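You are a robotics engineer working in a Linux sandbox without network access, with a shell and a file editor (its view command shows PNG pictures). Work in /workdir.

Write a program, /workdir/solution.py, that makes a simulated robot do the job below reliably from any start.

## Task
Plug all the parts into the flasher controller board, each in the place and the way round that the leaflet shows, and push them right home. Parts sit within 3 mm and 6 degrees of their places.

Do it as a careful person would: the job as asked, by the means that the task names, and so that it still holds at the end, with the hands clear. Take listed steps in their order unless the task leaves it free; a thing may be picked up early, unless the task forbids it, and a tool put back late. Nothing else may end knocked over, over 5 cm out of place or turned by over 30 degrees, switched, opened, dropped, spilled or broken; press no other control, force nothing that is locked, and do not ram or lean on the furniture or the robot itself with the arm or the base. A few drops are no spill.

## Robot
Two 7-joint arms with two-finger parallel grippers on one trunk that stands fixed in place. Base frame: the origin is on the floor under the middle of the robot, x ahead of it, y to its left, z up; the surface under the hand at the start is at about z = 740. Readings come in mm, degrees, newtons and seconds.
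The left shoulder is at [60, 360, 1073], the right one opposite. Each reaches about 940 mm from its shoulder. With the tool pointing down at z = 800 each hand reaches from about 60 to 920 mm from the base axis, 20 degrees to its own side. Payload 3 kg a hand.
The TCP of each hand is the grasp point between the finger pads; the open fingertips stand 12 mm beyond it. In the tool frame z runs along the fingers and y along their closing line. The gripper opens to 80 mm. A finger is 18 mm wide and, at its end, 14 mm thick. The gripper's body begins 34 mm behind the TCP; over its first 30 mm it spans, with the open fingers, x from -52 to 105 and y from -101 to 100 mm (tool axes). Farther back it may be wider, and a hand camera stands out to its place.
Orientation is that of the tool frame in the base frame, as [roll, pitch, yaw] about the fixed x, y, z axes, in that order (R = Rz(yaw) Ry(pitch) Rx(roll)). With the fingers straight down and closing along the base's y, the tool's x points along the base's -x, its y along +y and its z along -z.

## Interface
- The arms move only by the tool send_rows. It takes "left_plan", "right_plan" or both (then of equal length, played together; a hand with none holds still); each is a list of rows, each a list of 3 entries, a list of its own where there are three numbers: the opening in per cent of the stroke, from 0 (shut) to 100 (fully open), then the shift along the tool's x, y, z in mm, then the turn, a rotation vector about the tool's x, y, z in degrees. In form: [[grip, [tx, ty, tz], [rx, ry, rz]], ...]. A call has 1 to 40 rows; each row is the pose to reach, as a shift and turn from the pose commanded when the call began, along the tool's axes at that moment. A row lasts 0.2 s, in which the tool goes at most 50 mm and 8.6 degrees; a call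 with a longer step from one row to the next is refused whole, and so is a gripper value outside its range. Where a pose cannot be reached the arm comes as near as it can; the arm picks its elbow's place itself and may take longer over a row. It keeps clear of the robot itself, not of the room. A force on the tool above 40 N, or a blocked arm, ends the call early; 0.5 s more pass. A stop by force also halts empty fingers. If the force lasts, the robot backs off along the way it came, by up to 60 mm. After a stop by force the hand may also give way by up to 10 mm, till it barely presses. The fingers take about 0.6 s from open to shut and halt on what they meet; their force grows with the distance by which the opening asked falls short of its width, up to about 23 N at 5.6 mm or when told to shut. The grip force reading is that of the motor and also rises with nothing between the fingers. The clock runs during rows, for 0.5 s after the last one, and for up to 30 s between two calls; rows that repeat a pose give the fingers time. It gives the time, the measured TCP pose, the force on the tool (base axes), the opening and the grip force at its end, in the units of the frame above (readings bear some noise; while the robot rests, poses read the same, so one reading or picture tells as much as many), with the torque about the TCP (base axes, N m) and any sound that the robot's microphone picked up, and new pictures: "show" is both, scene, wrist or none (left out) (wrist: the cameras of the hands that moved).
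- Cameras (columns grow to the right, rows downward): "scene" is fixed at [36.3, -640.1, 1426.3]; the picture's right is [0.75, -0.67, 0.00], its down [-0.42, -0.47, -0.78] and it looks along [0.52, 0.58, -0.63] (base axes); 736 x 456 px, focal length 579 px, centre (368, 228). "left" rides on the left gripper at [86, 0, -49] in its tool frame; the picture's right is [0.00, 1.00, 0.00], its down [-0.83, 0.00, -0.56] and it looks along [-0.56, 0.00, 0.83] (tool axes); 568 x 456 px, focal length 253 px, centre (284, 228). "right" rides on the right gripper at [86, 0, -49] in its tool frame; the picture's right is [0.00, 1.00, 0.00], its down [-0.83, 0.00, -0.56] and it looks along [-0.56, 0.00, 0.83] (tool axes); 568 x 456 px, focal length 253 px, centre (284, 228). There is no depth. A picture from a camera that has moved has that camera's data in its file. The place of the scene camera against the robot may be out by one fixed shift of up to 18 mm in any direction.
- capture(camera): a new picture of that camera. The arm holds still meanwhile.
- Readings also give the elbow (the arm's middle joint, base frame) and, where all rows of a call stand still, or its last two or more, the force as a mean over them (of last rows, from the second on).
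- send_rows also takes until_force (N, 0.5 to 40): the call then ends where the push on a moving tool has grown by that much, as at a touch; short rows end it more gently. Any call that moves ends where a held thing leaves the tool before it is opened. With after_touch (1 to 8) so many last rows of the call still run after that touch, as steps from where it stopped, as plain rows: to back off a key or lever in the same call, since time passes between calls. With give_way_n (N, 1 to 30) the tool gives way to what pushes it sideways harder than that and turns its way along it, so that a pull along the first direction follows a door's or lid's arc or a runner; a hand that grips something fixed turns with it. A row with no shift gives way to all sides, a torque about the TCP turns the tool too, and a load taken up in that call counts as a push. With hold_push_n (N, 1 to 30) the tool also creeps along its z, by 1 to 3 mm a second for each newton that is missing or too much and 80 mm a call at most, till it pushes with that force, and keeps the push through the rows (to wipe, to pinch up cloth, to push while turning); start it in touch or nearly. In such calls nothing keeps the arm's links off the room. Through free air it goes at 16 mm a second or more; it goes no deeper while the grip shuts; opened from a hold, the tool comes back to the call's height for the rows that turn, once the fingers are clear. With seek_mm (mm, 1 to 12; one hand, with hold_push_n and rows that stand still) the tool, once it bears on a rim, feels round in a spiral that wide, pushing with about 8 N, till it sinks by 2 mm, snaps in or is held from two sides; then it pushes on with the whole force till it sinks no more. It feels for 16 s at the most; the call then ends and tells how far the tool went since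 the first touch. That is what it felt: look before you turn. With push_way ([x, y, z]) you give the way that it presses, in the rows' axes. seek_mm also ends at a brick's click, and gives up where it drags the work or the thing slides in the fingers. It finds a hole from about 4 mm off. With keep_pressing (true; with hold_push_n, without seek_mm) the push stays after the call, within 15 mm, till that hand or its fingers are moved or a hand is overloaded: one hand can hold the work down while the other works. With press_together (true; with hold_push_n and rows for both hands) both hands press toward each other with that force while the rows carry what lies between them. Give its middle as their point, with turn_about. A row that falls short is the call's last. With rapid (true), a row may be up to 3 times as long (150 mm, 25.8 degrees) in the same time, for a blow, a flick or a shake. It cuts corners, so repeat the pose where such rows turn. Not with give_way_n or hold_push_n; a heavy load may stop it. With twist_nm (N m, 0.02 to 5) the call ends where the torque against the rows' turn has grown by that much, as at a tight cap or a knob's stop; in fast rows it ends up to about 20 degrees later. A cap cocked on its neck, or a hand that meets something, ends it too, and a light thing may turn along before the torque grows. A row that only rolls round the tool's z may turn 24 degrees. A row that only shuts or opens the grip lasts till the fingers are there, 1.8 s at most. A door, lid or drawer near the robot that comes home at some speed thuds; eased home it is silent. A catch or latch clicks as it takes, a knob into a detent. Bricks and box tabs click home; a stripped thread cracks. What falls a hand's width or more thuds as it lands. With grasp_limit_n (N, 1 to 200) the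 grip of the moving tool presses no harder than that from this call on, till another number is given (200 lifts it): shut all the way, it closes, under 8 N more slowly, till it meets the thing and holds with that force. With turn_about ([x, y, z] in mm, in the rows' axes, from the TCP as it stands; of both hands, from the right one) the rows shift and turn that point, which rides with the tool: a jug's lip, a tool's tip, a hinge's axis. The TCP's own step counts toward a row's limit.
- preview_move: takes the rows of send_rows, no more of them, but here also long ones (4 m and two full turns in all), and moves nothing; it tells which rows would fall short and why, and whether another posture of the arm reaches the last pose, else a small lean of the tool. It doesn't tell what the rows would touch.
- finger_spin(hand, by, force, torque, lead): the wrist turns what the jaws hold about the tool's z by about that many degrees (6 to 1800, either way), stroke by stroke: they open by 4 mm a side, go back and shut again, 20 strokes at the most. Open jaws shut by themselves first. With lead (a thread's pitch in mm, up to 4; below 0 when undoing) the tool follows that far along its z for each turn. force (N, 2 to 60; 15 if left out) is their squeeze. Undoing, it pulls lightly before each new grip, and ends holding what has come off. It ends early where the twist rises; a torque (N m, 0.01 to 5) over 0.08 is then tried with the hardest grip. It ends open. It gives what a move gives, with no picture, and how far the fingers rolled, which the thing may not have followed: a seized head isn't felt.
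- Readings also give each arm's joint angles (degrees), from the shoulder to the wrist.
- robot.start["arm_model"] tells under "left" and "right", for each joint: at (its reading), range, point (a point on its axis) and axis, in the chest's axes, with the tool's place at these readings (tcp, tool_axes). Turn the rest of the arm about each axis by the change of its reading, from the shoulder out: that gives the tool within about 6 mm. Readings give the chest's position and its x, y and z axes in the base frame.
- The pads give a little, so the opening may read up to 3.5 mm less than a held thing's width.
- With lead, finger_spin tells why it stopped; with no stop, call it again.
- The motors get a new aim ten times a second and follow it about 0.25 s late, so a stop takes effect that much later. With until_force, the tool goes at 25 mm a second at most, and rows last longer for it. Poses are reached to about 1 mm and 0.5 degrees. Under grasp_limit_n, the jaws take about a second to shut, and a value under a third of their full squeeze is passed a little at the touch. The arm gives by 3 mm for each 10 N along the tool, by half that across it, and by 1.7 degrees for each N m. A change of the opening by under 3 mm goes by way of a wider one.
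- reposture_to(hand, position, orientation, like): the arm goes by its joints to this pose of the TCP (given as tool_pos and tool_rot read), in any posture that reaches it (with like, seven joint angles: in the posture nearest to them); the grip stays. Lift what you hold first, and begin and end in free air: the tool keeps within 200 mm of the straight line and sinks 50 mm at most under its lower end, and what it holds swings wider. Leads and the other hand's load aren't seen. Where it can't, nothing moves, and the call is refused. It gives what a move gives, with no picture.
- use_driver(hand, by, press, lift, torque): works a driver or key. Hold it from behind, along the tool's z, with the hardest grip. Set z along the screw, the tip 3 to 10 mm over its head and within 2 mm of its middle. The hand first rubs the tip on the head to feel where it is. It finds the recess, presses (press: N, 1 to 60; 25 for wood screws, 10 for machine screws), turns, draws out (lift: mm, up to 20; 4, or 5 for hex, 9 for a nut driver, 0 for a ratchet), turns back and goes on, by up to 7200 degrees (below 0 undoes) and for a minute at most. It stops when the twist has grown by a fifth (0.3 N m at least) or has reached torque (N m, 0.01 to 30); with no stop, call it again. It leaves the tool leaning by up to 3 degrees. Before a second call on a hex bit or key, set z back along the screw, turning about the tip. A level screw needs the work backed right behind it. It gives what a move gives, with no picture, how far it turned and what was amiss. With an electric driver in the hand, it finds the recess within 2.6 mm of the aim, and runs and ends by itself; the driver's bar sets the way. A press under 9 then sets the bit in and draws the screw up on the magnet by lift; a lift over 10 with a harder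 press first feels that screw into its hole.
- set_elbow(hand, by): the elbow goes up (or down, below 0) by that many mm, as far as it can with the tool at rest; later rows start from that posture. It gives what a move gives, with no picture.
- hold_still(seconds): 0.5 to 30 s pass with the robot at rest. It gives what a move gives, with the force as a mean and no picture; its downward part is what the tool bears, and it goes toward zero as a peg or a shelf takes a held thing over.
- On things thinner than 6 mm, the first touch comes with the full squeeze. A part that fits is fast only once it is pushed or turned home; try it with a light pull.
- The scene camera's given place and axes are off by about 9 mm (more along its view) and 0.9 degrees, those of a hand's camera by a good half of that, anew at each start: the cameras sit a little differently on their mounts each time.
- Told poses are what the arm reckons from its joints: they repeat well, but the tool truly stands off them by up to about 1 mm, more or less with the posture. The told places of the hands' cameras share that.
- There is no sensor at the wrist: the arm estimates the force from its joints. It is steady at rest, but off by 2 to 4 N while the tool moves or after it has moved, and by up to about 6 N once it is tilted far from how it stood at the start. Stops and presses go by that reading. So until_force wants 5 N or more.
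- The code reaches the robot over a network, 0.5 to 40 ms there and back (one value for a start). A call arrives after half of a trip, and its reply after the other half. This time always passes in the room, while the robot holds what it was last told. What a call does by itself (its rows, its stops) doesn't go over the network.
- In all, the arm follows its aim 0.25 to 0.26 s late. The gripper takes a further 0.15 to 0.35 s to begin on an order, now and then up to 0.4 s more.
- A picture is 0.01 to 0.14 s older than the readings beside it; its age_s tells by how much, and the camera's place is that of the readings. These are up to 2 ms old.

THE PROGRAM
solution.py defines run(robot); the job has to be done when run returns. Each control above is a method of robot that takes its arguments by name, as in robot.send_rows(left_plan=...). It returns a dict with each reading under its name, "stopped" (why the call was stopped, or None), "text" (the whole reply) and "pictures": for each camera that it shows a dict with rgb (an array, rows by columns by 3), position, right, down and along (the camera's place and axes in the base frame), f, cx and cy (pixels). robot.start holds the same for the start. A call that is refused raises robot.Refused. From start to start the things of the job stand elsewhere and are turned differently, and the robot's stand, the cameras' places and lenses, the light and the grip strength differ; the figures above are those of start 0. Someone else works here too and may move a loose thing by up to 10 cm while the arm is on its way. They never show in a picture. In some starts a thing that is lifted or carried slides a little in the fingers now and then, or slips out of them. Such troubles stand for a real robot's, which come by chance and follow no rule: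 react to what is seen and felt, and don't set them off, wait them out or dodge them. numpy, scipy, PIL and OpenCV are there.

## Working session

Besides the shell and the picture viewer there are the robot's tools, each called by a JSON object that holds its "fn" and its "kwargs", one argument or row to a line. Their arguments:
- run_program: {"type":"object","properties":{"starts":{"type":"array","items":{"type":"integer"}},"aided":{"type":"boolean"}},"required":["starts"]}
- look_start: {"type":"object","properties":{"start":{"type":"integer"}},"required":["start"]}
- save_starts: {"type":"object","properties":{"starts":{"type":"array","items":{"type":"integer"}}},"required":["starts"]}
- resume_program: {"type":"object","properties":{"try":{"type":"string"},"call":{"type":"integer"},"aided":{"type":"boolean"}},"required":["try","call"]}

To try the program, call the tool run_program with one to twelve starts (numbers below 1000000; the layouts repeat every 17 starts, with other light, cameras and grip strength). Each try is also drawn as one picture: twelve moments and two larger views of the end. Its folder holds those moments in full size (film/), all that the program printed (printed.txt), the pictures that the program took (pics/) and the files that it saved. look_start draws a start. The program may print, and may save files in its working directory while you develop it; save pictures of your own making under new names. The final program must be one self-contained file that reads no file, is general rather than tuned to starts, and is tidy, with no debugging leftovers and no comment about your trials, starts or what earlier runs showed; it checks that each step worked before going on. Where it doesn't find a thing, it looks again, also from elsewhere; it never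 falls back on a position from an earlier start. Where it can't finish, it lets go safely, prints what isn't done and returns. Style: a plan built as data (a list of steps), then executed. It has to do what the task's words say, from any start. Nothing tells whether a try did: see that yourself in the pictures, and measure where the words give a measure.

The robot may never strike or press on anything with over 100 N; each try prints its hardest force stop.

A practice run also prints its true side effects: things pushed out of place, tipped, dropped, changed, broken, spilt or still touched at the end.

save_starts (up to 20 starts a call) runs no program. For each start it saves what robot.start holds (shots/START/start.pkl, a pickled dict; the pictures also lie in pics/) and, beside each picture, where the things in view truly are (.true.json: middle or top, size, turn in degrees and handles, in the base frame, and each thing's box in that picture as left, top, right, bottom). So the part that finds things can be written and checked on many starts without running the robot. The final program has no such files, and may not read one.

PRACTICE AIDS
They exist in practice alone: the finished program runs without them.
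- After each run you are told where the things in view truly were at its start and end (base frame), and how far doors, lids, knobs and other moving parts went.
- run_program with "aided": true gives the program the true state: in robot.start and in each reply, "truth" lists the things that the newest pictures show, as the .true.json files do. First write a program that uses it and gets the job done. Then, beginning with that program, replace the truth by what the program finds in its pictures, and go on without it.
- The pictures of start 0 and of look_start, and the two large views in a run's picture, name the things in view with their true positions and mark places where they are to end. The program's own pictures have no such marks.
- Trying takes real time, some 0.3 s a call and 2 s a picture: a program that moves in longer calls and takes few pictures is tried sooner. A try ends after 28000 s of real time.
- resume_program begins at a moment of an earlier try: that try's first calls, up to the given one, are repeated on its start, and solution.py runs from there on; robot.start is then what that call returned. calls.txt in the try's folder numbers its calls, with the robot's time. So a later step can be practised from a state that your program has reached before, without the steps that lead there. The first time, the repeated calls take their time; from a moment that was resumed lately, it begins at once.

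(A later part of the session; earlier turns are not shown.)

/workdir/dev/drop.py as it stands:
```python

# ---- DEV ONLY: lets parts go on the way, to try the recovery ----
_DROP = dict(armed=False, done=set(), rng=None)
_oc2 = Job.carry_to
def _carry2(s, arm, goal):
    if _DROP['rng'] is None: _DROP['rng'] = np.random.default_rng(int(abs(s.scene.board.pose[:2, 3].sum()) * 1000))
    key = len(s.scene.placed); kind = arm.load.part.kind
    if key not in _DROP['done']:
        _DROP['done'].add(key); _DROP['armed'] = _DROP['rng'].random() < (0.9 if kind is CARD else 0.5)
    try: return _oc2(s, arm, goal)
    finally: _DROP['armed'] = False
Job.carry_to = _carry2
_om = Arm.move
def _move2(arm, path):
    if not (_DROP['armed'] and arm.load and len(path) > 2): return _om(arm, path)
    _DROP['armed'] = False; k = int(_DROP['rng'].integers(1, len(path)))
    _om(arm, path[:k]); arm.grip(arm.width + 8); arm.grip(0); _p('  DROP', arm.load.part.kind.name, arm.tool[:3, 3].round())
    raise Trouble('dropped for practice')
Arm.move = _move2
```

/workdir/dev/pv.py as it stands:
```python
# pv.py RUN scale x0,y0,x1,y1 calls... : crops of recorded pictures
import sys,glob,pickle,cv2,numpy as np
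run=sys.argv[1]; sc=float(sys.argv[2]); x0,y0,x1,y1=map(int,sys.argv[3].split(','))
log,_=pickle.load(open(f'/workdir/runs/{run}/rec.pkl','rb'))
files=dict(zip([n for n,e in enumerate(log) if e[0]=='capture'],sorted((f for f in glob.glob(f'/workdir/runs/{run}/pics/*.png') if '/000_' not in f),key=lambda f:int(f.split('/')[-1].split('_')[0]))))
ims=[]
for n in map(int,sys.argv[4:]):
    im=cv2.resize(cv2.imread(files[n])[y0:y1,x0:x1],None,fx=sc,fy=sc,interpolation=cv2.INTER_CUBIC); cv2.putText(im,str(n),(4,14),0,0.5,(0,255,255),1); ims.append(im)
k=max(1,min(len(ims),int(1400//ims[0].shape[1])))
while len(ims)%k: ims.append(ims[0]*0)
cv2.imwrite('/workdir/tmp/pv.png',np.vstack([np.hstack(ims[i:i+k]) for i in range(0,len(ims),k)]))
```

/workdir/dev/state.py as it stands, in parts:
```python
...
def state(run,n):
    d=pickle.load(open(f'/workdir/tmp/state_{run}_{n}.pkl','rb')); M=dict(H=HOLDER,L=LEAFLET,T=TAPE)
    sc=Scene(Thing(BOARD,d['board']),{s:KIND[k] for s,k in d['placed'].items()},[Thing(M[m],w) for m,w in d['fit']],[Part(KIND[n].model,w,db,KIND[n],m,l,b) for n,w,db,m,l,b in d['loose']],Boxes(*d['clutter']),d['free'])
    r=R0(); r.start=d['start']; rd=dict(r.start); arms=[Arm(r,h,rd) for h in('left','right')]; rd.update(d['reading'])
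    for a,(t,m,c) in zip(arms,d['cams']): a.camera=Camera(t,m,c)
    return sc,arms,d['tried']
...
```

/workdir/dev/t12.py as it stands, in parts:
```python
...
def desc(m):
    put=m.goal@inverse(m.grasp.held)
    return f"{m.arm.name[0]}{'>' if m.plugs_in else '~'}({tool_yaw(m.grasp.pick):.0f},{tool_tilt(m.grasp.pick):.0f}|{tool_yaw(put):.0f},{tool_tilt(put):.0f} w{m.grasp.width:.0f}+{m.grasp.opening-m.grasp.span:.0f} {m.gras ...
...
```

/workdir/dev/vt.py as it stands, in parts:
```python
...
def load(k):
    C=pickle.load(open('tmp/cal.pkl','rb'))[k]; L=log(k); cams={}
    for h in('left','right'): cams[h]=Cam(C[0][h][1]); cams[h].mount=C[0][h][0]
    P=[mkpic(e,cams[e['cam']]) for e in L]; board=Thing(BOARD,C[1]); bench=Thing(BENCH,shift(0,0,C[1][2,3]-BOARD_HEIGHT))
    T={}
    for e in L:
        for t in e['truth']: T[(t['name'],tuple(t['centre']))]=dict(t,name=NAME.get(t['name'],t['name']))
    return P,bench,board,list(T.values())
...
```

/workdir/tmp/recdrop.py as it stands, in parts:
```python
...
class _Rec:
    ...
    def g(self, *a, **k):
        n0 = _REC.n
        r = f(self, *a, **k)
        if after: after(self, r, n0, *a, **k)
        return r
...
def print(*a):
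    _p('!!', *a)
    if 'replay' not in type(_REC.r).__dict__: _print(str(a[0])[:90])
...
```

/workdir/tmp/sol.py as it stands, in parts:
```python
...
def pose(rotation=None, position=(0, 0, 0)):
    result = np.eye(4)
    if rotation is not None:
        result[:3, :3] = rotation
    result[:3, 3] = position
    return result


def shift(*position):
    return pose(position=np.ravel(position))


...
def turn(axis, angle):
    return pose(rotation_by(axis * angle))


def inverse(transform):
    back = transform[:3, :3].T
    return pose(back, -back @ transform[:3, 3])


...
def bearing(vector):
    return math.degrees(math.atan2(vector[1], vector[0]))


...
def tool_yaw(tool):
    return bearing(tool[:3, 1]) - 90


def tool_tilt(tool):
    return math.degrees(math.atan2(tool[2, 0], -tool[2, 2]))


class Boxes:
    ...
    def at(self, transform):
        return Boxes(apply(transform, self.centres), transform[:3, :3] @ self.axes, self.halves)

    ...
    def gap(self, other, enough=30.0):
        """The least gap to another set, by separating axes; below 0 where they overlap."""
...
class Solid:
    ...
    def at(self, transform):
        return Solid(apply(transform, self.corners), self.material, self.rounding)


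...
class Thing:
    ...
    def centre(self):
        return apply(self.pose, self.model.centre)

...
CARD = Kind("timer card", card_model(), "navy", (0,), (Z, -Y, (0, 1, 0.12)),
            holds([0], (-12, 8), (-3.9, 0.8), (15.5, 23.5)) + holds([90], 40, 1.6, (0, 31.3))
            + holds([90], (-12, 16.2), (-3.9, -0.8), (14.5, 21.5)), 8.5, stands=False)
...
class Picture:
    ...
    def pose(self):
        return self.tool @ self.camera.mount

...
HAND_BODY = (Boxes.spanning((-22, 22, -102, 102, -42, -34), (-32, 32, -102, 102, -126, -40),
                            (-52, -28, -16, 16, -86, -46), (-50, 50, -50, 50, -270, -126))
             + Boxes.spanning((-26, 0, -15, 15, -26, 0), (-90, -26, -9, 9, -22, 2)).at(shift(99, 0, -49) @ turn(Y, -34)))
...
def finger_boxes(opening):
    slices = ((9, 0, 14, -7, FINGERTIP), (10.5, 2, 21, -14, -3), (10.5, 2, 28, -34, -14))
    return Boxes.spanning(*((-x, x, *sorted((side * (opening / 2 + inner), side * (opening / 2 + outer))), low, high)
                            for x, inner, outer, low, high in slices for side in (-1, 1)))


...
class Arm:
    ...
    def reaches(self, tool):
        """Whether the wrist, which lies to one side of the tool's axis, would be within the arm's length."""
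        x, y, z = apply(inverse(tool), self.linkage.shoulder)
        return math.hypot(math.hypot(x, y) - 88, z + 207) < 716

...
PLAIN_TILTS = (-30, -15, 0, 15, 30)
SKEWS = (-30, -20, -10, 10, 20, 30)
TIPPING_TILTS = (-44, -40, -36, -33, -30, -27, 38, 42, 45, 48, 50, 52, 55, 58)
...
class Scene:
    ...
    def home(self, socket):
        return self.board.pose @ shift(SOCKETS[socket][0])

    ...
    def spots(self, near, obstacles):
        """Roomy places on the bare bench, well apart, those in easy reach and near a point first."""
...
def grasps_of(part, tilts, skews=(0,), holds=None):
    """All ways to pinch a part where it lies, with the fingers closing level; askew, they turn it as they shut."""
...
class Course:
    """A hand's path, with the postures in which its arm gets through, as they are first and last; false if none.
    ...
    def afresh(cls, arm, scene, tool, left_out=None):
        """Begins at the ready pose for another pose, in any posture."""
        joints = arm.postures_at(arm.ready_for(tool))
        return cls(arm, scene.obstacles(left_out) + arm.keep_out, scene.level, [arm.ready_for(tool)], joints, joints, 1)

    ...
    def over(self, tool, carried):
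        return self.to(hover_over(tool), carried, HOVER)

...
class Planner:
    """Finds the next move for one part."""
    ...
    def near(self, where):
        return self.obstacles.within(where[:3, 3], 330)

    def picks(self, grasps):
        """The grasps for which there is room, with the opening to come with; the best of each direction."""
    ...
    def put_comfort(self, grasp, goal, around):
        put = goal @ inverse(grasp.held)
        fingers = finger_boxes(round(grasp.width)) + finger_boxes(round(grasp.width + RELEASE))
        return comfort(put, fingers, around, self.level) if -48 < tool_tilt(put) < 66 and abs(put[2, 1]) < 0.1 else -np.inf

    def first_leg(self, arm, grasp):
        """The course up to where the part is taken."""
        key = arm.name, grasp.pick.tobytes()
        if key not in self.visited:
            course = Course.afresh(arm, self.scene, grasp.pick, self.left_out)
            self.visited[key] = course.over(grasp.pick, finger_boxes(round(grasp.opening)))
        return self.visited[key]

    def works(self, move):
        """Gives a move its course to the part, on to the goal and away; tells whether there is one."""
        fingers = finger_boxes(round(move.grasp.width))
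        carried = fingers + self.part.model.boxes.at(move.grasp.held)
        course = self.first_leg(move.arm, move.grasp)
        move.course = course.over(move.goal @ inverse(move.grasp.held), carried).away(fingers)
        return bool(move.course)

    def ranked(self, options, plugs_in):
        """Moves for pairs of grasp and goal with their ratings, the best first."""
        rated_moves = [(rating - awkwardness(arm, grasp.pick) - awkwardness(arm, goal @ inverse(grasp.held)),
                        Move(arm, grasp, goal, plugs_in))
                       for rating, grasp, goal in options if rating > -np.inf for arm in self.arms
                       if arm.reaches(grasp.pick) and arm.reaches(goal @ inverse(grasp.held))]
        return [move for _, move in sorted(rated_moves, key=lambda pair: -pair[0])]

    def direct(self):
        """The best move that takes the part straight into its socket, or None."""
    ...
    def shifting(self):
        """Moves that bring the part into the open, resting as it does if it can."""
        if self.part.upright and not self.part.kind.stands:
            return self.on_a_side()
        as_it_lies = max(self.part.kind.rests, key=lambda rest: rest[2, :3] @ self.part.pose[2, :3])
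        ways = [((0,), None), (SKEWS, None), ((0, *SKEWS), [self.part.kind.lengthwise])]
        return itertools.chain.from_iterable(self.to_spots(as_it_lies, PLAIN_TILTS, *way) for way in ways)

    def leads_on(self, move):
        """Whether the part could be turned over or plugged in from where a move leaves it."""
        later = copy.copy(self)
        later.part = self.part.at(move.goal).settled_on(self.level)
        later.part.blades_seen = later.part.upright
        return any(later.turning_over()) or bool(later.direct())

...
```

```bash
cd /workdir; (timeout 560 python3 dev/state.py 014_start18 172 d) 2>&1 | tail -3 &
sleep 3; (timeout 560 python3 dev/state.py 014_start22 178,253 d) 2>&1 | tail -3; wait
cat > dev/d1.py <<'EOF'
from state import *
from t12 import desc
for run,n in (('014_start18',172),('014_start24',173)):
    sc,arms,tried=state(run,n); card=[p for p in sc.loose if p.kind is CARD][0]
    print(run,sc.board.pose[:3,3],bearing(sc.board.pose[:3,0]),card.centre,card.pose[2,:3])
    P=Planner(sc,arms,card,'TIMER',[]); home=P.homes[0]; around=P.near(home)
    G=list(grasps_of(card,TIPPING_TILTS)); print(len(G))
    import collections
    ok=[replace(g,worth=g.worth+P.put_comfort(g,home,around)) for g in G]
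    print('put ok',collections.Counter((round(tool_yaw(g.pick)),round(tool_tilt(g.pick)),round(tool_tilt(home@inverse(g.held))),round(g.width)) for g in ok if g.worth>-np.inf))
    pk=P.picks(ok); print('picks',[(round(tool_yaw(g.pick)),round(tool_tilt(g.pick)),round(g.worth,1)) for g in pk])
    for m in P.ranked([(g.worth,g,home) for g in pk],True): print(desc(m),bool(P.first_leg(m.arm,m.grasp)),P.works(m))
EOF
timeout 300 python3 dev/d1.py
```

```text
dumped 172
ended at 172
dumped 178
dumped 253
ended at 253
014_start18 [682.86  20.45 766.52] -90.05323665349486 [534.37 -81.85 742.52] [-0.    1.    0.03]
222
put ok Counter({(-180, -40, 48, 40): 9, (0, 42, -46, 40): 9, (0, 48, -40, 40): 9, (0, 50, -38, 40): 9, (0, 52, -36, 40): 9, (0, 55, -33, 40): 9, (0, 58, -30, 40): 9, (-180, -44, 44, 40): 8, (-180, -36, 52, 40): 8, (0, 45, -43, 40): 8, (-180, -33, 55, 40): 6, (-180, -30, 58, 40): 5, (-180, -27, 61, 40): 3})
picks []
014_start24 [733.45 -80.45 766.76] -90.01645013218507 [ 564.6  -160.86  743.35] [0.01 1.   0.03]
247
put ok Counter({(45, -44, 44, 40): 9, (45, -40, 48, 40): 9, (45, -36, 52, 40): 9, (45, -33, 55, 40): 9, (-135, 42, -46, 40): 9, (-135, 45, -43, 40): 9, (-135, 48, -40, 40): 9, (-135, 50, -38, 40): 9, (-135, 52, -36, 40): 9, (-135, 55, -33, 40): 9, (-135, 58, -30, 40): 9, (45, -30, 58, 40): 2})
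picks []
```

```bash
cd /workdir; cat > dev/d1.py <<'EOF'
from state import *
from t12 import desc
import collections
for run,n in (('014_start18',172),('014_start24',173)):
    sc,arms,tried=state(run,n); card=[p for p in sc.loose if p.kind is CARD][0]
    P=Planner(sc,arms,card,'TIMER',[]); home=P.homes[0]; around=P.near(home)
    G=list(grasps_of(card,TIPPING_TILTS))
    ok=[replace(g,worth=g.worth+P.put_comfort(g,home,around)) for g in G]; ok=[g for g in ok if g.worth>-np.inf]
    ar=P.near(card.pose); seen=set()
    for g in ok:
        k=(round(tool_yaw(g.pick)),round(tool_tilt(g.pick)))
        if k in seen: continue
        seen.add(k); f=finger_boxes(round(g.span+4)).at(g.pick); b=HAND_BODY.at(g.pick)
        print(k,'tips',round(f.lowest-sc.level,1),'body',round(b.lowest-sc.level,1),'fgap',round(f.gap(ar),1),'bgap',round(b.gap(ar),1),[a.reaches(g.pick) for a in arms])
    print('spots',[s.round() for s in sc.spots((card.centre+2*home[:3,3])/3,P.obstacles)])
    for m in itertools.islice(P.shifting(),20): print(desc(m),m.goal[:3,3].round(),round(bearing(m.goal[:3,0])),P.leads_on(m))
EOF
timeout 500 python3 dev/d1.py
```

```text
(-180, -44) tips 1.1 body -17.6 fgap 30.0 bgap -19.2 [True, True]
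(-180, -40) tips 1.1 body -10.1 fgap 30.0 bgap -16.4 [True, True]
(-180, -36) tips 1.1 body -2.5 fgap 30.0 bgap -8.8 [True, True]
(-180, -33) tips 1.1 body 3.2 fgap 30.0 bgap -12.3 [True, True]
(-180, -30) tips 1.1 body 8.9 fgap 30.0 bgap -17.7 [True, True]
(-180, -27) tips 1.1 body 14.6 fgap 30.0 bgap -12.0 [True, True]
(0, 42) tips 1.1 body 15.4 fgap 30.0 bgap 1.9 [True, True]
(0, 45) tips 1.1 body 11.7 fgap 30.0 bgap -2.9 [True, True]
(0, 48) tips 1.1 body 7.9 fgap 30.0 bgap -5.1 [True, True]
(0, 50) tips 1.1 body 5.4 fgap 30.0 bgap -7.6 [False, True]
(0, 52) tips 1.1 body 2.9 fgap 30.0 bgap -10.2 [False, True]
(0, 55) tips 1.1 body -0.9 fgap 30.0 bgap -13.2 [False, True]
(0, 58) tips 1.1 body -4.7 fgap 30.0 bgap -11.1 [False, True]
spots [array([534., -66., 740.]), array([ 518., -146.,  740.]), array([550.,  14., 740.]), array([ 534., -226.,  740.]), array([518., 222., 740.]), array([534.,  94., 740.]), array([ 678., -322.,  740.])]
r~(-0,-0|0,-5 w40+9 17) [522. -66. 743.] 90 False
r~(-0,-0|45,-5 w40+9 17) [526. -74. 743.] 135 False
r~(-0,-0|-45,-5 w40+9 17) [526. -58. 743.] 45 False
r~(-0,-0|-270,-5 w40+9 17) [ 518. -158.  743.] 180 False
r~(-0,-0|-225,-5 w40+9 17) [542. -74. 743.] -135 False
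r~(-0,-0|-90,-5 w40+9 17) [ 518. -134.  743.] 0 False
r~(-0,-0|0,-5 w40+9 17) [538.  14. 743.] 90 False
r~(-0,-0|-45,-5 w40+9 17) [ 526. -218.  743.] 45 False
r~(-0,-0|-225,-5 w40+9 17) [ 526. -154.  743.] -135 False
r~(-0,-0|45,-5 w40+9 17) [542.   6. 743.] 135 False
r~(-0,-0|-270,-5 w40+9 17) [ 534. -238.  743.] 180 False
r~(-180,-0|0,5 w40+9 17) [546. -66. 743.] -90 False
r~(-0,-0|-90,-5 w40+9 17) [ 534. -214.  743.] 0 False
r~(-180,-0|45,5 w40+9 17) [542. -58. 743.] -45 False
r~(-0,-0|-180,-5 w40+9 17) [546. -66. 743.] -90 False
r~(-0,-0|-225,-5 w40+9 17) [ 542. -234.  743.] -135 False
r~(-0,-0|-90,-5 w40+9 17) [534. -54. 743.] 0 False
r~(-180,-0|0,5 w40+9 17) [ 530. -146.  743.] -90 False
r~(-180,-0|45,5 w40+9 17) [ 526. -138.  743.] -45 False
l~(-0,-0|0,-5 w40+9 17) [522. -66. 743.] 90 False
(45, -44) tips 1.5 body -17.2 fgap 15.4 bgap -11.6 [True, True]
(45, -40) tips 1.5 body -9.6 fgap 15.5 bgap -8.8 [True, True]
(45, -36) tips 1.5 body -2.1 fgap 15.5 bgap -6.7 [True, True]
(45, -33) tips 1.5 body 3.6 fgap 15.6 bgap -4.5 [True, True]
(45, -30) tips 1.5 body 9.3 fgap 15.3 bgap -2.2 [True, True]
(-135, 42) tips 1.5 body 15.8 fgap 15.4 bgap -10.2 [True, True]
(-135, 45) tips 1.5 body 12.1 fgap 15.4 bgap -12.3 [True, True]
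(-135, 48) tips 1.5 body 8.3 fgap 15.4 bgap -14.5 [True, True]
(-135, 50) tips 1.5 body 5.8 fgap 15.3 bgap -16.0 [True, True]
(-135, 52) tips 1.5 body 3.3 fgap 15.3 bgap -17.6 [True, True]
(-135, 55) tips 1.5 body -0.5 fgap 15.3 bgap -19.9 [True, True]
(-135, 58) tips 1.5 body -4.2 fgap 15.2 bgap -20.8 [True, True]
spots [array([ 566., -162.,  740.]), array([ 566., -322.,  740.]), array([ 582., -402.,  740.]), array([566., 158., 740.]), array([614.,  30., 740.]), array([ 710., -418.,  740.]), array([ 870., -226.,  740.])]
r~(45,-0|45,5 w40+9 17) [ 574. -154.  743.] -45 False
r~(45,-0|-45,5 w40+9 17) [ 574. -170.  743.] -135 False
r~(45,-0|90,5 w40+9 17) [ 566. -150.  743.] 0 False
r~(45,-0|-0,5 w40+9 17) [ 578. -162.  743.] -90 False
r~(45,-0|-90,5 w40+9 17) [ 566. -174.  743.] 180 False
r~(45,-0|-225,5 w40+9 17) [ 558. -154.  743.] 45 False
r~(45,-0|-90,5 w40+9 17) [ 582. -414.  743.] 180 False
r~(45,-0|-225,5 w40+9 17) [ 574. -394.  743.] 45 False
r~(45,-0|-180,5 w40+9 17) [ 554. -162.  743.] 90 False
r~(45,-0|-180,5 w40+9 17) [ 554. -322.  743.] 90 False
r~(45,-0|-45,5 w40+9 17) [622.  22. 743.] -135 False
r~(45,-0|45,5 w40+9 17) [622.  38. 743.] -45 False
r~(45,-0|-180,5 w40+9 17) [ 570. -402.  743.] 90 False
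r~(45,-0|45,5 w40+9 17) [574. 166. 743.] -45 False
r~(45,-0|-0,5 w40+9 17) [578. 158. 743.] -90 False
r~(45,-0|-45,5 w40+9 17) [574. 150. 743.] -135 False
r~(45,-0|90,5 w40+9 17) [566. 170. 743.] 0 False
r~(45,15|-0,20 w40+9 16) [ 594. -402.  743.] -90 False
r~(45,-0|-135,5 w40+9 17) [ 558. -330.  743.] 135 False
r~(45,15|45,20 w40+9 16) [ 590. -394.  743.] -45 False
```

```bash
cd /workdir; cat > dev/d1.py <<'EOF'
from state import *
from t12 import desc
import collections
for run,n in (('014_start18',172),('014_start24',173)):
    sc,arms,tried=state(run,n); card=[p for p in sc.loose if p.kind is CARD][0]
    P=Planner(sc,arms,card,'TIMER',[]); home=P.homes[0]; around=P.near(home)
    print(run,[(t.centre.round(),round(bearing(t.pose[:3,0]))) for t in sc.fittings])
    G=list(grasps_of(card,TIPPING_TILTS))
    ok=[replace(g,worth=g.worth+P.put_comfort(g,home,around)) for g in G]; ok=[g for g in ok if g.worth>-np.inf]; seen=set()
    for g in ok:
        k=(round(tool_yaw(g.pick)),round(tool_tilt(g.pick)))
        if k in seen: continue
        seen.add(k); put=home@inverse(g.held)
        print(k,'put',round(tool_yaw(put)),round(tool_tilt(put)),[(a.reaches(put),bool(a.reaches(put) and Course.afresh(a,sc,put,card).over(put,finger_boxes(40)))) for a in arms])
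    for spot in sc.spots((card.centre+2*home[:3,3])/3,P.obstacles):
        line=''
        for yaw in range(0,360,45):
            L=copy.copy(P); L.part=card.at(shift(spot)@turn(Z,yaw)@CARD.rests[2]); 
            gs=[replace(g,worth=g.worth+L.put_comfort(g,home,around)) for g in grasps_of(L.part,TIPPING_TILTS)]
            pk=L.picks(gs); line+=f' {len(pk)}/{len(L.ranked([(g.worth,g,home) for g in pk],True))}/{int(bool(L.direct()))}'
        print(spot.round(),line)
EOF
timeout 550 python3 dev/d1.py
```

```text
014_start18 [(array([683., 233., 748.]), 90), (array([ 665., -207.,  748.]), 95), (array([1002.,   70.,  872.]), -87), (array([ 786., -314.,  740.]), -90)]
(-180, -44) put 0 44 [(False, False), (False, False)]
(-180, -40) put 0 48 [(False, False), (False, False)]
(-180, -36) put 0 52 [(False, False), (False, False)]
(-180, -33) put 0 55 [(False, False), (False, False)]
(-180, -30) put 0 58 [(False, False), (False, False)]
(-180, -27) put 0 61 [(False, False), (False, False)]
(0, 42) put -180 -46 [(False, False), (False, False)]
(0, 45) put -180 -43 [(False, False), (False, False)]
(0, 48) put -180 -40 [(False, False), (False, False)]
(0, 50) put -180 -38 [(False, False), (False, False)]
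(0, 52) put -180 -36 [(False, False), (False, False)]
(0, 55) put -180 -33 [(False, False), (False, False)]
(0, 58) put -180 -30 [(False, False), (False, False)]
[534. -66. 740.]  9/0/0 0/0/0 1/0/0 0/0/0 4/0/0 3/0/0 5/0/0 9/0/0
[ 518. -146.  740.]  7/0/0 4/0/0 4/0/0 4/0/0 3/0/0 9/0/0 9/0/0 9/0/0
[550.  14. 740.]  3/0/0 0/0/0 0/0/0 0/0/0 0/0/0 3/0/0 4/0/0 4/0/0
[ 534. -226.  740.]  2/0/0 2/0/0 1/0/0 4/0/0 8/0/0 9/0/0 9/0/0 4/0/0
[518. 222. 740.]  3/0/0 0/0/0 5/0/0 7/0/0 9/0/0 9/0/0 9/0/0 0/0/0
[534.  94. 740.]  1/0/0 0/0/0 0/0/0 0/0/0 0/0/0 0/0/0 4/0/0 6/0/0
[ 678. -322.  740.]  0/0/0 0/0/0 0/0/0 0/0/0 1/0/0 1/0/0 3/0/0 0/0/0
014_start24 [(array([734., 133., 749.]), 90), (array([ 752., -309.,  749.]), 88), (array([1027., -192.,  873.]), -83), (array([ 750., -415.,  740.]), -90)]
(45, -44) put 0 44 [(False, False), (False, False)]
(45, -40) put 0 48 [(False, False), (False, False)]
(45, -36) put 0 52 [(False, False), (False, False)]
(45, -33) put 0 55 [(False, False), (False, False)]
(45, -30) put 0 58 [(False, False), (False, False)]
(-135, 42) put -180 -46 [(False, False), (False, False)]
(-135, 45) put -180 -43 [(False, False), (False, False)]
(-135, 48) put -180 -40 [(False, False), (False, False)]
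(-135, 50) put -180 -38 [(False, False), (False, False)]
(-135, 52) put -180 -36 [(False, False), (False, False)]
(-135, 55) put -180 -33 [(False, False), (False, False)]
(-135, 58) put -180 -30 [(False, False), (False, False)]
[ 566. -162.  740.]  4/0/0 0/0/0 1/0/0 0/0/0 3/0/0 3/0/0 9/0/0 0/0/0
[ 566. -322.  740.]  9/0/0 6/0/0 3/0/0 0/0/0 3/0/0 0/0/0 9/0/0 9/0/0
[ 582. -402.  740.]  9/0/0 7/0/0 3/0/0 7/0/0 7/0/0 9/0/0 9/0/0 9/0/0
[566. 158. 740.]  7/0/0 7/0/0 6/0/0 7/0/0 9/0/0 9/0/0 9/0/0 9/0/0
[614.  30. 740.]  0/0/0 0/0/0 0/0/0 0/0/0 7/0/0 8/0/0 9/0/0 7/0/0
[ 710. -418.  740.]  0/0/0 0/0/0 0/0/0 0/0/0 1/0/0 7/0/0 9/0/0 4/0/0
[ 870. -226.  740.]  0/0/0 0/0/0 0/0/0 0/0/0 0/0/0 1/0/0 5/0/0 0/0/0
```

```bash
cd /workdir; cat > dev/d1.py <<'EOF'
from state import *
from t12 import desc
import collections
for run,n in (('014_start22',178),('014_start22',253)):
    sc,arms,tried=state(run,n); card=[p for p in sc.loose if p.kind is CARD][0]
    print(run,sc.board.pose[:3,3],card.centre,card.pose[:3,:3].round(2).tolist(),[(p.kind.name,p.centre.round()) for p in sc.loose if np.linalg.norm(p.centre-card.centre)<60])
    P=Planner(sc,arms,card,'TIMER',[]); ar=P.near(card.pose)
    for hold in CARD.holds+[CARD.lengthwise]:
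        G=list(grasps_of(card,PLAIN_TILTS,(0,*SKEWS),[hold])); 
        print(hold.size,len(G),max([(round(finger_boxes(round(g.span+4)).at(g.pick).gap(ar),1),round(HAND_BODY.at(g.pick).gap(ar),1),round(finger_boxes(round(g.span+4)).at(g.pick).lowest-sc.level,1)) for g in G],default=None),len(P.picks(G)))
EOF
timeout 550 python3 dev/d1.py; python3 dev/calls.py 014_start22 171 178 30 120 | grep capture | cut -c1-400;  python3 dev/calls.py 014_start22 428 440 60 0| cut -c1-260
```

```text
014_start22 [582.76  19.75 767.17] [ 599.43 -124.36  743.93] [[-0.03, 0.12, -0.99], [-1.0, -0.0, 0.03], [-0.0, 0.99, 0.12]] [('yellow fuse', array([ 580., -128.,  743.])), ('timer card', array([ 599., -124.,  744.]))]
[20.   4.7  8. ] 0 None 0
[ 1.6 40.  31.3] 838 (-12.3, 7.4, np.float64(4.8)) 0
[ 3.1 28.2  7. ] 0 None 0
[40.  39.8  4.8] 798 (1.2, 0.4, np.float64(2.7)) 4
014_start22 [582.86  19.64 766.97] [ 599.76 -125.27  743.69] [[-0.02, 0.12, -0.99], [-1.0, -0.01, 0.02], [-0.0, 0.99, 0.12]] [('timer card', array([ 600., -125.,  744.])), ('yellow fuse', array([ 581., -129.,  742.]))]
[20.   4.7  8. ] 0 None 0
[ 1.6 40.  31.3] 836 (-12.3, 5.9, np.float64(4.7)) 0
[ 3.1 28.2  7. ] 0 None 0
[40.  39.8  4.8] 798 (1.6, 13.3, np.float64(4.6)) 6
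174 capture right [('orange terminal plug', [627.0, -68.0, 780.0], -90.0, 0), ('timer card', [599.0, -124.0, 746.0], -91.0, 79)]
176 capture right [('yellow fuse', [581.0, -128.0, 742.0], 72.0, 88), ('orange terminal plug', [627.0, -68.0, 780.0], -90.0, 0), ('timer card', [599.0, -124.0, 746.0], -91.0, 79), ('parts holder', [583.0, -192.0, 748.0], -90.0, 0)]
178 capture right [('yellow fuse', [581.0, -128.0, 742.0], 72.0, 88), ('orange terminal plug', [627.0, -68.0, 780.0], -90.0, 0), ('timer card', [599.0, -124.0, 746.0], -91.0, 79), ('parts holder', [583.0, -192.0, 748.0], -90.0, 0)]
428 l 829.6 6 g100  [571.2, 352.2, 846.9] [180.   0. 165.] F [0.0, -1.4, -0.4] w 79.8  
429 capture left []
430 l 832.4 11 g100  [580.5, 352.1, 844.1] [-180.   -8.  100.] F [-1.6, -1.7, -1.8] w 79.8  
431 capture left []
432 l 835.6 13 g100  [770.1, 350.2, 859.6] [180. -25. 180.] F [-1.5, 0.2, -1.1] w 79.8  
433 capture left []
434 l 837.2 4 g100  [768.2, 350.4, 913.7] [180. -25. 180.] F [-0.7, -1.0, -2.3] w 79.8  
435 l 838.2 4 g100  [765.8, 350.0, 945.6] [ 180.  -25. -180.] F [1.2, -1.0, -3.7] w 79.8  
436 l 839.0 4 g100  [764.5, 350.7, 955.8] [ 180.  -25. -180.] F [-0.8, -1.3, -1.1] w 79.8  
437 l 839.9 4 g100  [763.0, 350.1, 977.7] [ 180.  -24. -180.] F [-0.4, -2.1, -0.6] w 79.8  
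438 l 840.7 4 g100  [760.3, 350.4, 988.4] [ 180.  -24. -180.] F [1.7, 0.0, -0.4] w 79.8  
439 l 841.4 4 g100  [758.9, 350.2, 998.4] [ 180.  -24. -180.] F [0.5, -0.5, -3.0] w 79.8  
440 l reposture [400.2, 560.3, 1050.2] None
```

```bash
cd /workdir; python3 dev/pv.py 014_start22 1.2 100,100,468,456 174 176 178
```

```text
(no output)
```

View /workdir/tmp/pv.png

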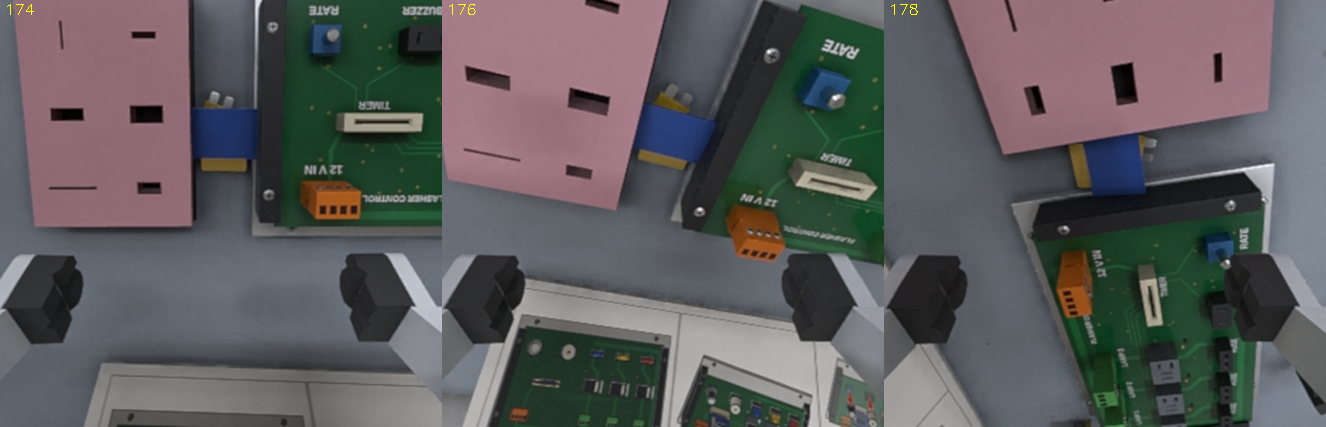

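```bash
cd /workdir; cat > dev/d2.py <<'EOF'
import pickle,glob,collections
for f in sorted(glob.glob('/workdir/runs/014_*/rec.pkl')):
    log,_=pickle.load(open(f,'rb')); c=collections.Counter()
    for nm,kw,r in log:
        if nm=='capture':
            for t in r.get('truth') or []:
                if t['name']=='timer card' and t['tilt']>45 and t['centre'][2]<765: c[(t['centre'][2],t['tilt'])]+=1
    print(f[14:25],dict(c))
EOF
python3 dev/d2.py; grep -n -B3 -A3 'shut to' runs/014_start20/log.txt runs/014_start23/log.txt | cut -d: -f2- | cut -c1-150; tail -12 runs/014_start20/log.txt | cut -c1-150
```

```text
014_start17 {(759.0, 89): 4}
014_start18 {(759.0, 89): 4, (742.0, 89): 131}
014_start19 {}
014_start20 {(759.0, 90): 4}
014_start21 {(742.0, 89): 4}
014_start22 {(746.0, 79): 117}
014_start23 {(759.0, 89): 4, (742.0, 89): 2}
014_start24 {(759.0, 89): 3, (742.0, 89): 116}
014_start25 {(742.0, 89): 2}
014_start26 {}
runs/014_start20/log.txt-21-[99]   looked 2 missing [] last ('green plug', array([663.,  -9., 777.]), np.float64(0.65))
runs/014_start20/log.txt-22-[99] LAMP 1 [663.  -9. 777.] up -1.0 l~(2,-0|0,1 w16+9)
runs/014_start20/log.txt-23-[104]   look [-1.8 -0.6  0.1] merit 0.73 lead 2.1 calls 1
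24:[107] !! green plug into LAMP 1: the fingers shut to 20.3 mm
runs/014_start20/log.txt-25-[109] LAMP 1 [661.  -9. 777.] up -1.0 l~(-178,-0|0,-1 w16+9)
runs/014_start20/log.txt-26-[118]   look [ 0.1 -0.  -0.4] merit 0.60 lead 3.5 calls 6
27:[121] !! green plug into LAMP 1: the fingers shut to 20.3 mm
runs/014_start20/log.txt-28-[123] LAMP 1 [661.  -9. 777.] up -1.0 r~(2,-15|0,-15 w16+9)
runs/014_start20/log.txt-29-[128]   look [ 2.1 -0.2  0.3] merit 0.70 lead 2.2 calls 1
runs/014_start20/log.txt-30-[134]   held [-0.3  0.1 -0. ] [-0.5  1.6 -0.6] true [ 1.1 -0.9 -0.2]
--
runs/014_start20/log.txt-126-[510]   look [ 0.9 -1.6  0.2] merit 0.79 lead 0.0 calls 1
runs/014_start20/log.txt-127-[510] FUSE 3 [ 519. -212.  742.] up 0.0 r>(44,42|0,-45 w19+9)
runs/014_start20/log.txt-128-[514]   look [0.1 0.7 0.2] merit 0.89 lead 0.0 calls 1
129:[518] !! blue fuse into FUSE 3: the fingers shut to 0.0 mm
runs/014_start20/log.txt-130-[520] FUSE 3 [ 519. -211.  742.] up 0.1 r>(44,42|0,-45 w19+9)
 it isn't where it was
runs/014_start20/log.txt-132-[531]   looked 3 missing [] last ('blue fuse', array([ 535., -123.,  742.]), np.float64(0.73))
--
runs/014_start20/log.txt-150-[607]   seat True [-0.   0.1  0.4 -0.2  0.   0. ] merit 0.72 calls 1
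runs/014_start20/log.txt-151-[607] FUSE 1 [836. -46. 742.] up 0.0 r~(43,-15|45,-15 w19+9)
runs/014_start20/log.txt-152-[612]   look [ 1.4  0.2 -0.1] merit 0.91 lead 0.0 calls 1
153:[616] !! red fuse into FUSE 1: the fingers shut to 0.0 mm
runs/014_start20/log.txt-154-[618] FUSE 1 NONE
 no way is left to get the part in
runs/014_start20/log.txt-156-[652]   looked 14 missing [] last ('red fuse', array([870., -14., 742.]), np.float64(0.78))
--
runs/014_start23/log.txt-12-[68]   seat True [-0.1  0.6  0.7 -3.3  0.5 -0.9] merit 0.63 calls 3
runs/014_start23/log.txt-13-[68] LAMP 1 [552. 262. 752.] up 1.0 l~(-100,-15|0,-15 w16+9)
runs/014_start23/log.txt-14-[73]   look [-0.3 -0.3  0.4] merit 0.90 lead 4.7 calls 1
15:[76] !! green plug into LAMP 1: the fingers shut to 20.2 mm
runs/014_start23/log.txt-16-[78] LAMP 1 [552. 262. 752.] up 1.0 l~(-100,-0|0,0 w16+9)
runs/014_start23/log.txt-17-[82]   look [ 1.1 -0.   0.3] merit 0.91 lead 4.7 calls 1
18:[85] !! green plug into LAMP 1: the fingers shut to 20.0 mm
runs/014_start23/log.txt-19-[87] LAMP 1 [553. 262. 753.] up 1.0 l~(80,-0|0,-0 w16+9)
runs/014_start23/log.txt-20-[91]   look [ 0.6  0.2 -0.2] merit 0.91 lead 4.7 calls 1
runs/014_start23/log.txt-21-[97]   held [0.1 0.3 0. ] [-0.2 -0.3  0.2] true [ 0.3 -1.1  1.2]
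[616] !! red fuse into FUSE 1: the fingers shut to 0.0 mm
[618] FUSE 1 NONE
[618] !! red fuse into FUSE 1: no way is left to get the part in
[652]   looked 14 missing [] last ('red fuse', array([870., -14., 742.]), np.float64(0.78))
[652] stock 1 0.78 []
[652] FUSE 1 NONE
[652] !! red fuse into FUSE 1: no way is left to get the part in
[684]   looked 14 missing [] last ('red fuse', array([870., -14., 742.]), np.float64(0.82))
[684] stock 1 0.82 []
[684] FUSE 1 NONE
[684] !! red fuse into FUSE 1: no way is left to get the part in
[686] !! Not done: red fuse into FUSE 1
```

```bash
cd /workdir; python3 dev/calls.py 014_start23 72 94 40 40| cut -c1-220; echo; python3 dev/calls.py 014_start20 104 109 40 40| cut -c1-220; echo;  python3 dev/calls.py 014_start20 514 524 40 40| cut -c1-220; echo; python3 dev/calls.py 014_start20 612 618 40 70| cut -c1-220
```

```text
72 l 138.3 7 g38  [552.3, 267.1, 814.4] [180.  15.  80.] F [-1.3, -0.8, 0.0] w 30.4  
73 capture left []
74 l 139.4 2 g38  [552.4, 267.8, 799.3] [180.  15.  80.] F [0.3, -1.5, 2.5] w 30.4  
75 l 143.3 17 g38 {'until': 6.0} [553.2, 266.1, 764.8] [-180.   15.   80.] F [-2.0, -1.8, 1.3] w 30.4  
76 l 144.7 2 g0  [553.0, 266.0, 764.1] [-180.   15.   80.] F [-2.7, -2.5, 2.1] w 20.2  
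77 l 146.0 2 g33  [553.0, 266.0, 764.1] [-180.   15.   80.] F [-2.7, -2.3, 2.7] w 26.0  
78 l 147.3 4 g33  [552.4, 266.2, 813.9] [-180.   15.   80.] F [-1.3, -2.8, 0.2] w 26.0  
79 l 153.5 7 g33  [499.7, 267.1, 1000.9] [180.   0.  80.] F [-0.4, -2.4, 2.3] w 26.0  
80 l reposture [500.5, 261.8, 999.6] None
81 l 156.2 7 g38  [551.0, 261.3, 818.7] [180.   0.  80.] F [-1.9, -1.2, 0.9] w 30.1  
82 capture left []
83 l 157.2 2 g38  [552.8, 262.4, 804.5] [-180.   -0.   81.] F [-1.9, -1.8, 2.7] w 30.1  
84 l 161.1 17 g38 {'until': 6.0} [553.3, 261.7, 768.2] [180.   0.  80.] F [0.2, -3.0, 1.3] w 30.1  
85 l 162.5 2 g0  [553.4, 261.7, 768.2] [180.   0.  80.] F [0.6, -2.6, 1.3] w 20.0  
86 l 164.0 2 g32  [553.4, 261.7, 768.2] [180.   0.  80.] F [1.2, -2.7, 1.3] w 26.0  
87 l 165.3 4 g32  [552.5, 261.6, 818.3] [180.   0.  80.] F [-1.3, -2.1, -0.7] w 26.0  
88 l 171.8 7 g32  [499.5, 262.0, 999.7] [180.   0.  81.] F [-0.8, -1.5, 1.3] w 26.0  
89 l reposture [499.8, 261.8, 999.9] None
90 l 178.7 7 g38  [552.8, 261.2, 819.2] [ 180.   -0. -100.] F [-1.2, -1.1, 0.7] w 30.0  
91 capture left []
92 l 179.7 2 g38  [553.2, 261.6, 803.8] [-180.    0.  -98.] F [-1.7, -0.4, 0.7] w 30.0  
93 l 183.4 16 g38 {'until': 6.0} [553.1, 262.4, 768.6] [-180.    0.  -99.] F [-2.3, -1.0, 1.5] w 30.0  
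94 l 184.6 2 g0  [553.2, 262.4, 768.8] [-180.    0.  -99.] F [-1.8, -2.0, 1.8] w 19.7  

104 capture left []
105 l 198.0 2 g38  [660.9, -9.8, 817.9] [-180.    0. -178.] F [-0.6, 0.3, -0.8] w 30.8  
106 l 201.9 17 g38 {'until': 6.0} [660.4, -9.5, 782.1] [ 180.   -0. -178.] F [0.5, 0.6, 0.9] w 30.8  
107 l 203.0 2 g0  [660.4, -9.5, 782.1] [ 180.   -0. -178.] F [0.0, -0.3, 0.5] w 20.3  
108 l 204.3 2 g33  [660.4, -9.5, 782.1] [ 180.   -0. -178.] F [-0.3, -0.1, 0.6] w 26.2  
109 l 205.6 4 g33  [660.4, -9.1, 831.7] [ 180.   -0. -178.] F [-0.1, 0.4, -1.0] w 26.2  

514 capture right []
515 r 964.0 2 g35  [525.1, -205.5, 790.3] [-180.  -42. -136.] F [1.6, -0.4, -0.9] w 28.3  
516 r 967.8 17 g35 {'until': 6.0} [526.0, -205.3, 755.0] [ 180.  -42. -136.] F [2.4, -1.4, -1.3] w 28.3  stopped in row 16 (right hand): the forc
517 r 968.7 2 g35  [526.0, -205.3, 755.0] [ 180.  -42. -136.] F [2.4, -1.1, -1.3] w 28.3  
518 r 970.0 2 g0  [526.1, -205.3, 755.0] [ 180.  -42. -136.] F [2.6, -1.4, -1.5] w 0.0  
519 r 971.6 2 g8  [526.1, -205.3, 755.0] [ 180.  -42. -136.] F [2.5, -0.9, -1.5] w 5.9  
520 r 973.0 4 g8  [525.8, -205.3, 805.2] [ 180.  -42. -136.] F [1.3, -1.4, -1.1] w 5.9  
521 r 975.2 8 g8  [501.2, -205.3, 1000.3] [ 180.   -0. -135.] F [0.5, 0.0, -0.9] w 5.9  
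522 r reposture [499.9, -205.8, 1000.3] None
523 r 978.1 8 g35  [526.1, -206.0, 805.5] [-180.  -42. -136.] F [1.1, 0.3, -0.5] w 28.0  
524 capture right []

612 capture right [('red fuse', [836.0, -46.0, 742.0], -16.0, 88)]
613 r 1133.7 2 g41  [830.2, -53.2, 789.5] [-180.   15. -136.] F [0.5, -2.1, 0.6] w 32.2  
614 r 1137.5 17 g41 {'until': 6.0} [831.9, -53.9, 754.0] [ 180.   15. -136.] F [-1.1, -0.3, 1.9] w 32.2  stopped in row 17 (right hand): the forc
615 r 1138.5 2 g41  [831.9, -54.0, 754.0] [ 180.   15. -136.] F [-1.2, -0.2, 1.9] w 32.2  
616 r 1139.8 2 g0  [831.5, -53.8, 754.0] [ 180.   15. -136.] F [-1.0, -0.5, 1.5] w 0.0  
617 r 1141.1 2 g8  [831.5, -53.8, 754.0] [ 180.   15. -136.] F [-0.9, -0.7, 1.3] w 5.9  
618 r 1142.4 4 g8  [831.2, -54.4, 804.7] [ 180.   15. -136.] F [-0.7, -1.4, -0.3] w 5.9  
```

```bash
cd /workdir; python3 dev/calls.py 014_start20 500 531 40 170| grep capture | grep -o "^[0-9]* capture\|('blue fuse[^)]*)" | paste -sd' ' | cut -c1-900; sed -n 118,152p runs/014_start20/log.txt | cut -c1-150; sed -n 21,30p runs/014_start23/log.txt | cut -c1-150; grep -c . runs/014_start2[36]/log.txt; grep -n -B8 -A12 'met something' runs/014_start26/log.txt | cut -c1-150
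```

```text
504 capture ('blue fuse', [517.0, -211.0, 793.0], 135.0, 88) 510 capture ('blue fuse', [518.0, -212.0, 742.0], 134.0, 88) 514 capture ('blue fuse', [518.0, -212.0, 742.0], 134.0, 88) 524 capture ('blue fuse', [534.0, -123.0, 742.0], 134.0, 88) 527 capture ('blue fuse', [534.0, -123.0, 742.0], 134.0, 88) 529 capture ('blue fuse', [534.0, -123.0, 742.0], 134.0, 88) 531 capture ('blue fuse', [534.0, -123.0, 742.0], 134.0, 88)
[472] FUSE 3 [ 554. -134.  742.] up 0.0 r~(-28,-0|-270,-0 w19+9)
[476]   look [ 0.3  0.3 -0. ] merit 0.85 lead 0.0 calls 1
[484]   DROP blue fuse [541. -90. 803.]
[484] !! blue fuse into FUSE 3: dropped for practice
[493]   looked 3 missing [] last ('blue fuse', array([538., -92., 742.]), np.float64(0.76))
[493] FUSE 3 [538. -92. 742.] up 0.0 r~(24,-0|45,-0 w19+9)
[497]   look [ 0.5 -0.3  0.3] merit 0.83 lead 0.0 calls 1
[504]   held [ 0.5  0.8 -0.3] [ 0.4  0.4 -0.7] true [ 0.9 -0.9 -0.3]
[510]   look [ 0.9 -1.6  0.2] merit 0.79 lead 0.0 calls 1
[510] FUSE 3 [ 519. -212.  742.] up 0.0 r>(44,42|0,-45 w19+9)
[514]   look [0.1 0.7 0.2] merit 0.89 lead 0.0 calls 1
[518] !! blue fuse into FUSE 3: the fingers shut to 0.0 mm
[520] FUSE 3 [ 519. -211.  742.] up 0.1 r>(44,42|0,-45 w19+9)
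[524] !! blue fuse into FUSE 3: it isn't where it was
[531]   looked 3 missing [] last ('blue fuse', array([ 535., -123.,  742.]), np.float64(0.73))
[531] FUSE 3 [ 535. -123.  742.] up 0.0 r~(44,-0|-270,0 w19+9)
[535]   look [-0.  -0.8  0.2] merit 0.79 lead 0.0 calls 1
[542]   held [ 0.3  1.7 -0.1] [-0.   0.2 -0.1] true [ 0.3 -2.3 -0.1]
[551]   look [3.3 0.3 0.1] merit 0.72 lead 0.0 calls 4
[551] FUSE 3 [522. -34. 742.] up 0.0 l>(-90,-30|-180,59 w19+9)
[556]   look [-2.9 -1.6  0.2] merit 0.78 lead 0.0 calls 1
[563]   held [ 0.  -0.5 -0.1] [ 0.1  0.6 -0.1] true [1.2 0.9 0.4]
[566]   push True off [-0.3 -0.1 -1.1] snap 
[569]   seat True [-0.3  0.3  0.1 -0.2 -0.1  0.3] merit 0.56 calls 1
[569] FUSE 2 [808. -92. 742.] up 0.0 r~(10,-0|-0,0 w19+9)
[574]   look [-0.7  0.1  0.2] merit 0.86 lead 0.0 calls 1
[581]   held [-0.2 -0.1 -0.3] [ 0.  -1.1 -0.2] true [-0.2 -0.2  0.8]
[587]   look [0.7 0.3 0.3] merit 0.87 lead 0.0 calls 1
[587] FUSE 2 [ 519. -114.  742.] up 0.0 l>(-181,45|0,-43 w19+9)
[592]   look [-2.1 -0.3  0.4] merit 0.95 lead 0.0 calls 1
[600]   held [0.2 0.  0.4] [-0.2 -0.5 -0.2] true [-1.3 -0.4  1. ]
[603]   push True off [ 1.2 -0.  -2.1] snap 
[607]   seat True [-0.   0.1  0.4 -0.2  0.   0. ] merit 0.72 calls 1
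[607] FUSE 1 [836. -46. 742.] up 0.0 r~(43,-15|45,-15 w19+9)
[612]   look [ 1.4  0.2 -0.1] merit 0.91 lead 0.0 calls 1
[97]   held [0.1 0.3 0. ] [-0.2 -0.3  0.2] true [ 0.3 -1.1  1.2]
[103]   look [ 0.4  0.1 -0.1] merit 0.89 lead 4.8 calls 1
[103] LAMP 1 [679. 318. 752.] up 1.0 l>(-27,-0|-180,0 w16+9)
[107]   look [-0.2 -0.6 -0.2] merit 0.93 lead 4.8 calls 1
[113]   held [-0.7 -0.6 -0.7] [0.2 0.9 0.1] true [0.8 1.3 0.4]
[116]   push True off [-0.8  0.8 -0.6] snap 
[119]   seat True [ 0.3 -0.7 -0.4 -3.3 -0.2  0.1] merit 0.61 calls 1
[119] LAMP 2 [431. -24. 752.] up 1.0 l>(-84,-0|90,0 w14+9)
[123]   look [ 0.4 -0.6 -0.1] merit 0.93 lead 3.9 calls 1
[130]   held [ 0.2 -0.6 -0.3] [1.  0.4 0.2] true [1.4 1.2 0.4]
runs/014_start23/log.txt:204
runs/014_start26/log.txt:116
90-[353]   seat True [-0.4  0.1  0.3 -0.1 -0.1  0.1] merit 0.57 calls 1
91-[353] FUSE 2 [499. -79. 742.] up 0.0 l>(-144,48|0,-40 w19+9)
92-[357]   look [-0.5 -0.2  0.3] merit 0.89 lead 0.0 calls 1
93-[365]   DROP yellow fuse [553.  55. 829.]
94-[365] !! yellow fuse into FUSE 2: dropped for practice
95-[373]   looked 3 missing [] last ('yellow fuse', array([541.,   1., 742.]), np.float64(0.84))
96-[373] FUSE 2 [541.   1. 742.] up 0.0 r~(4,-0|45,-0 w19+9)
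97-[378]   look [0.6 0.4 0.1] merit 0.89 lead 0.0 calls 1
98:[380] !! yellow fuse into FUSE 2: the fingers met something
99-[381] FUSE 2 NONE
100-[381] !! yellow fuse into FUSE 2: no way is left to get the part in
101-[414]   looked 14 missing [] last ('red fuse', array([439., 167., 742.]), np.float64(0.84))
102-[414] stock 2 0.88 0.84 []
103-[414] FUSE 2 NONE
104-[414] !! yellow fuse into FUSE 2: no way is left to get the part in
105-[446]   looked 14 missing [] last ('red fuse', array([439., 166., 742.]), np.float64(0.82))
106-[446] stock 2 0.83 0.82 []
107-[446] FUSE 2 NONE
108-[446] !! yellow fuse into FUSE 2: no way is left to get the part in
109-[478]   looked 14 missing [] last ('red fuse', array([439., 167., 742.]), np.float64(0.84))
110-[478] stock 1 0.84 []
```

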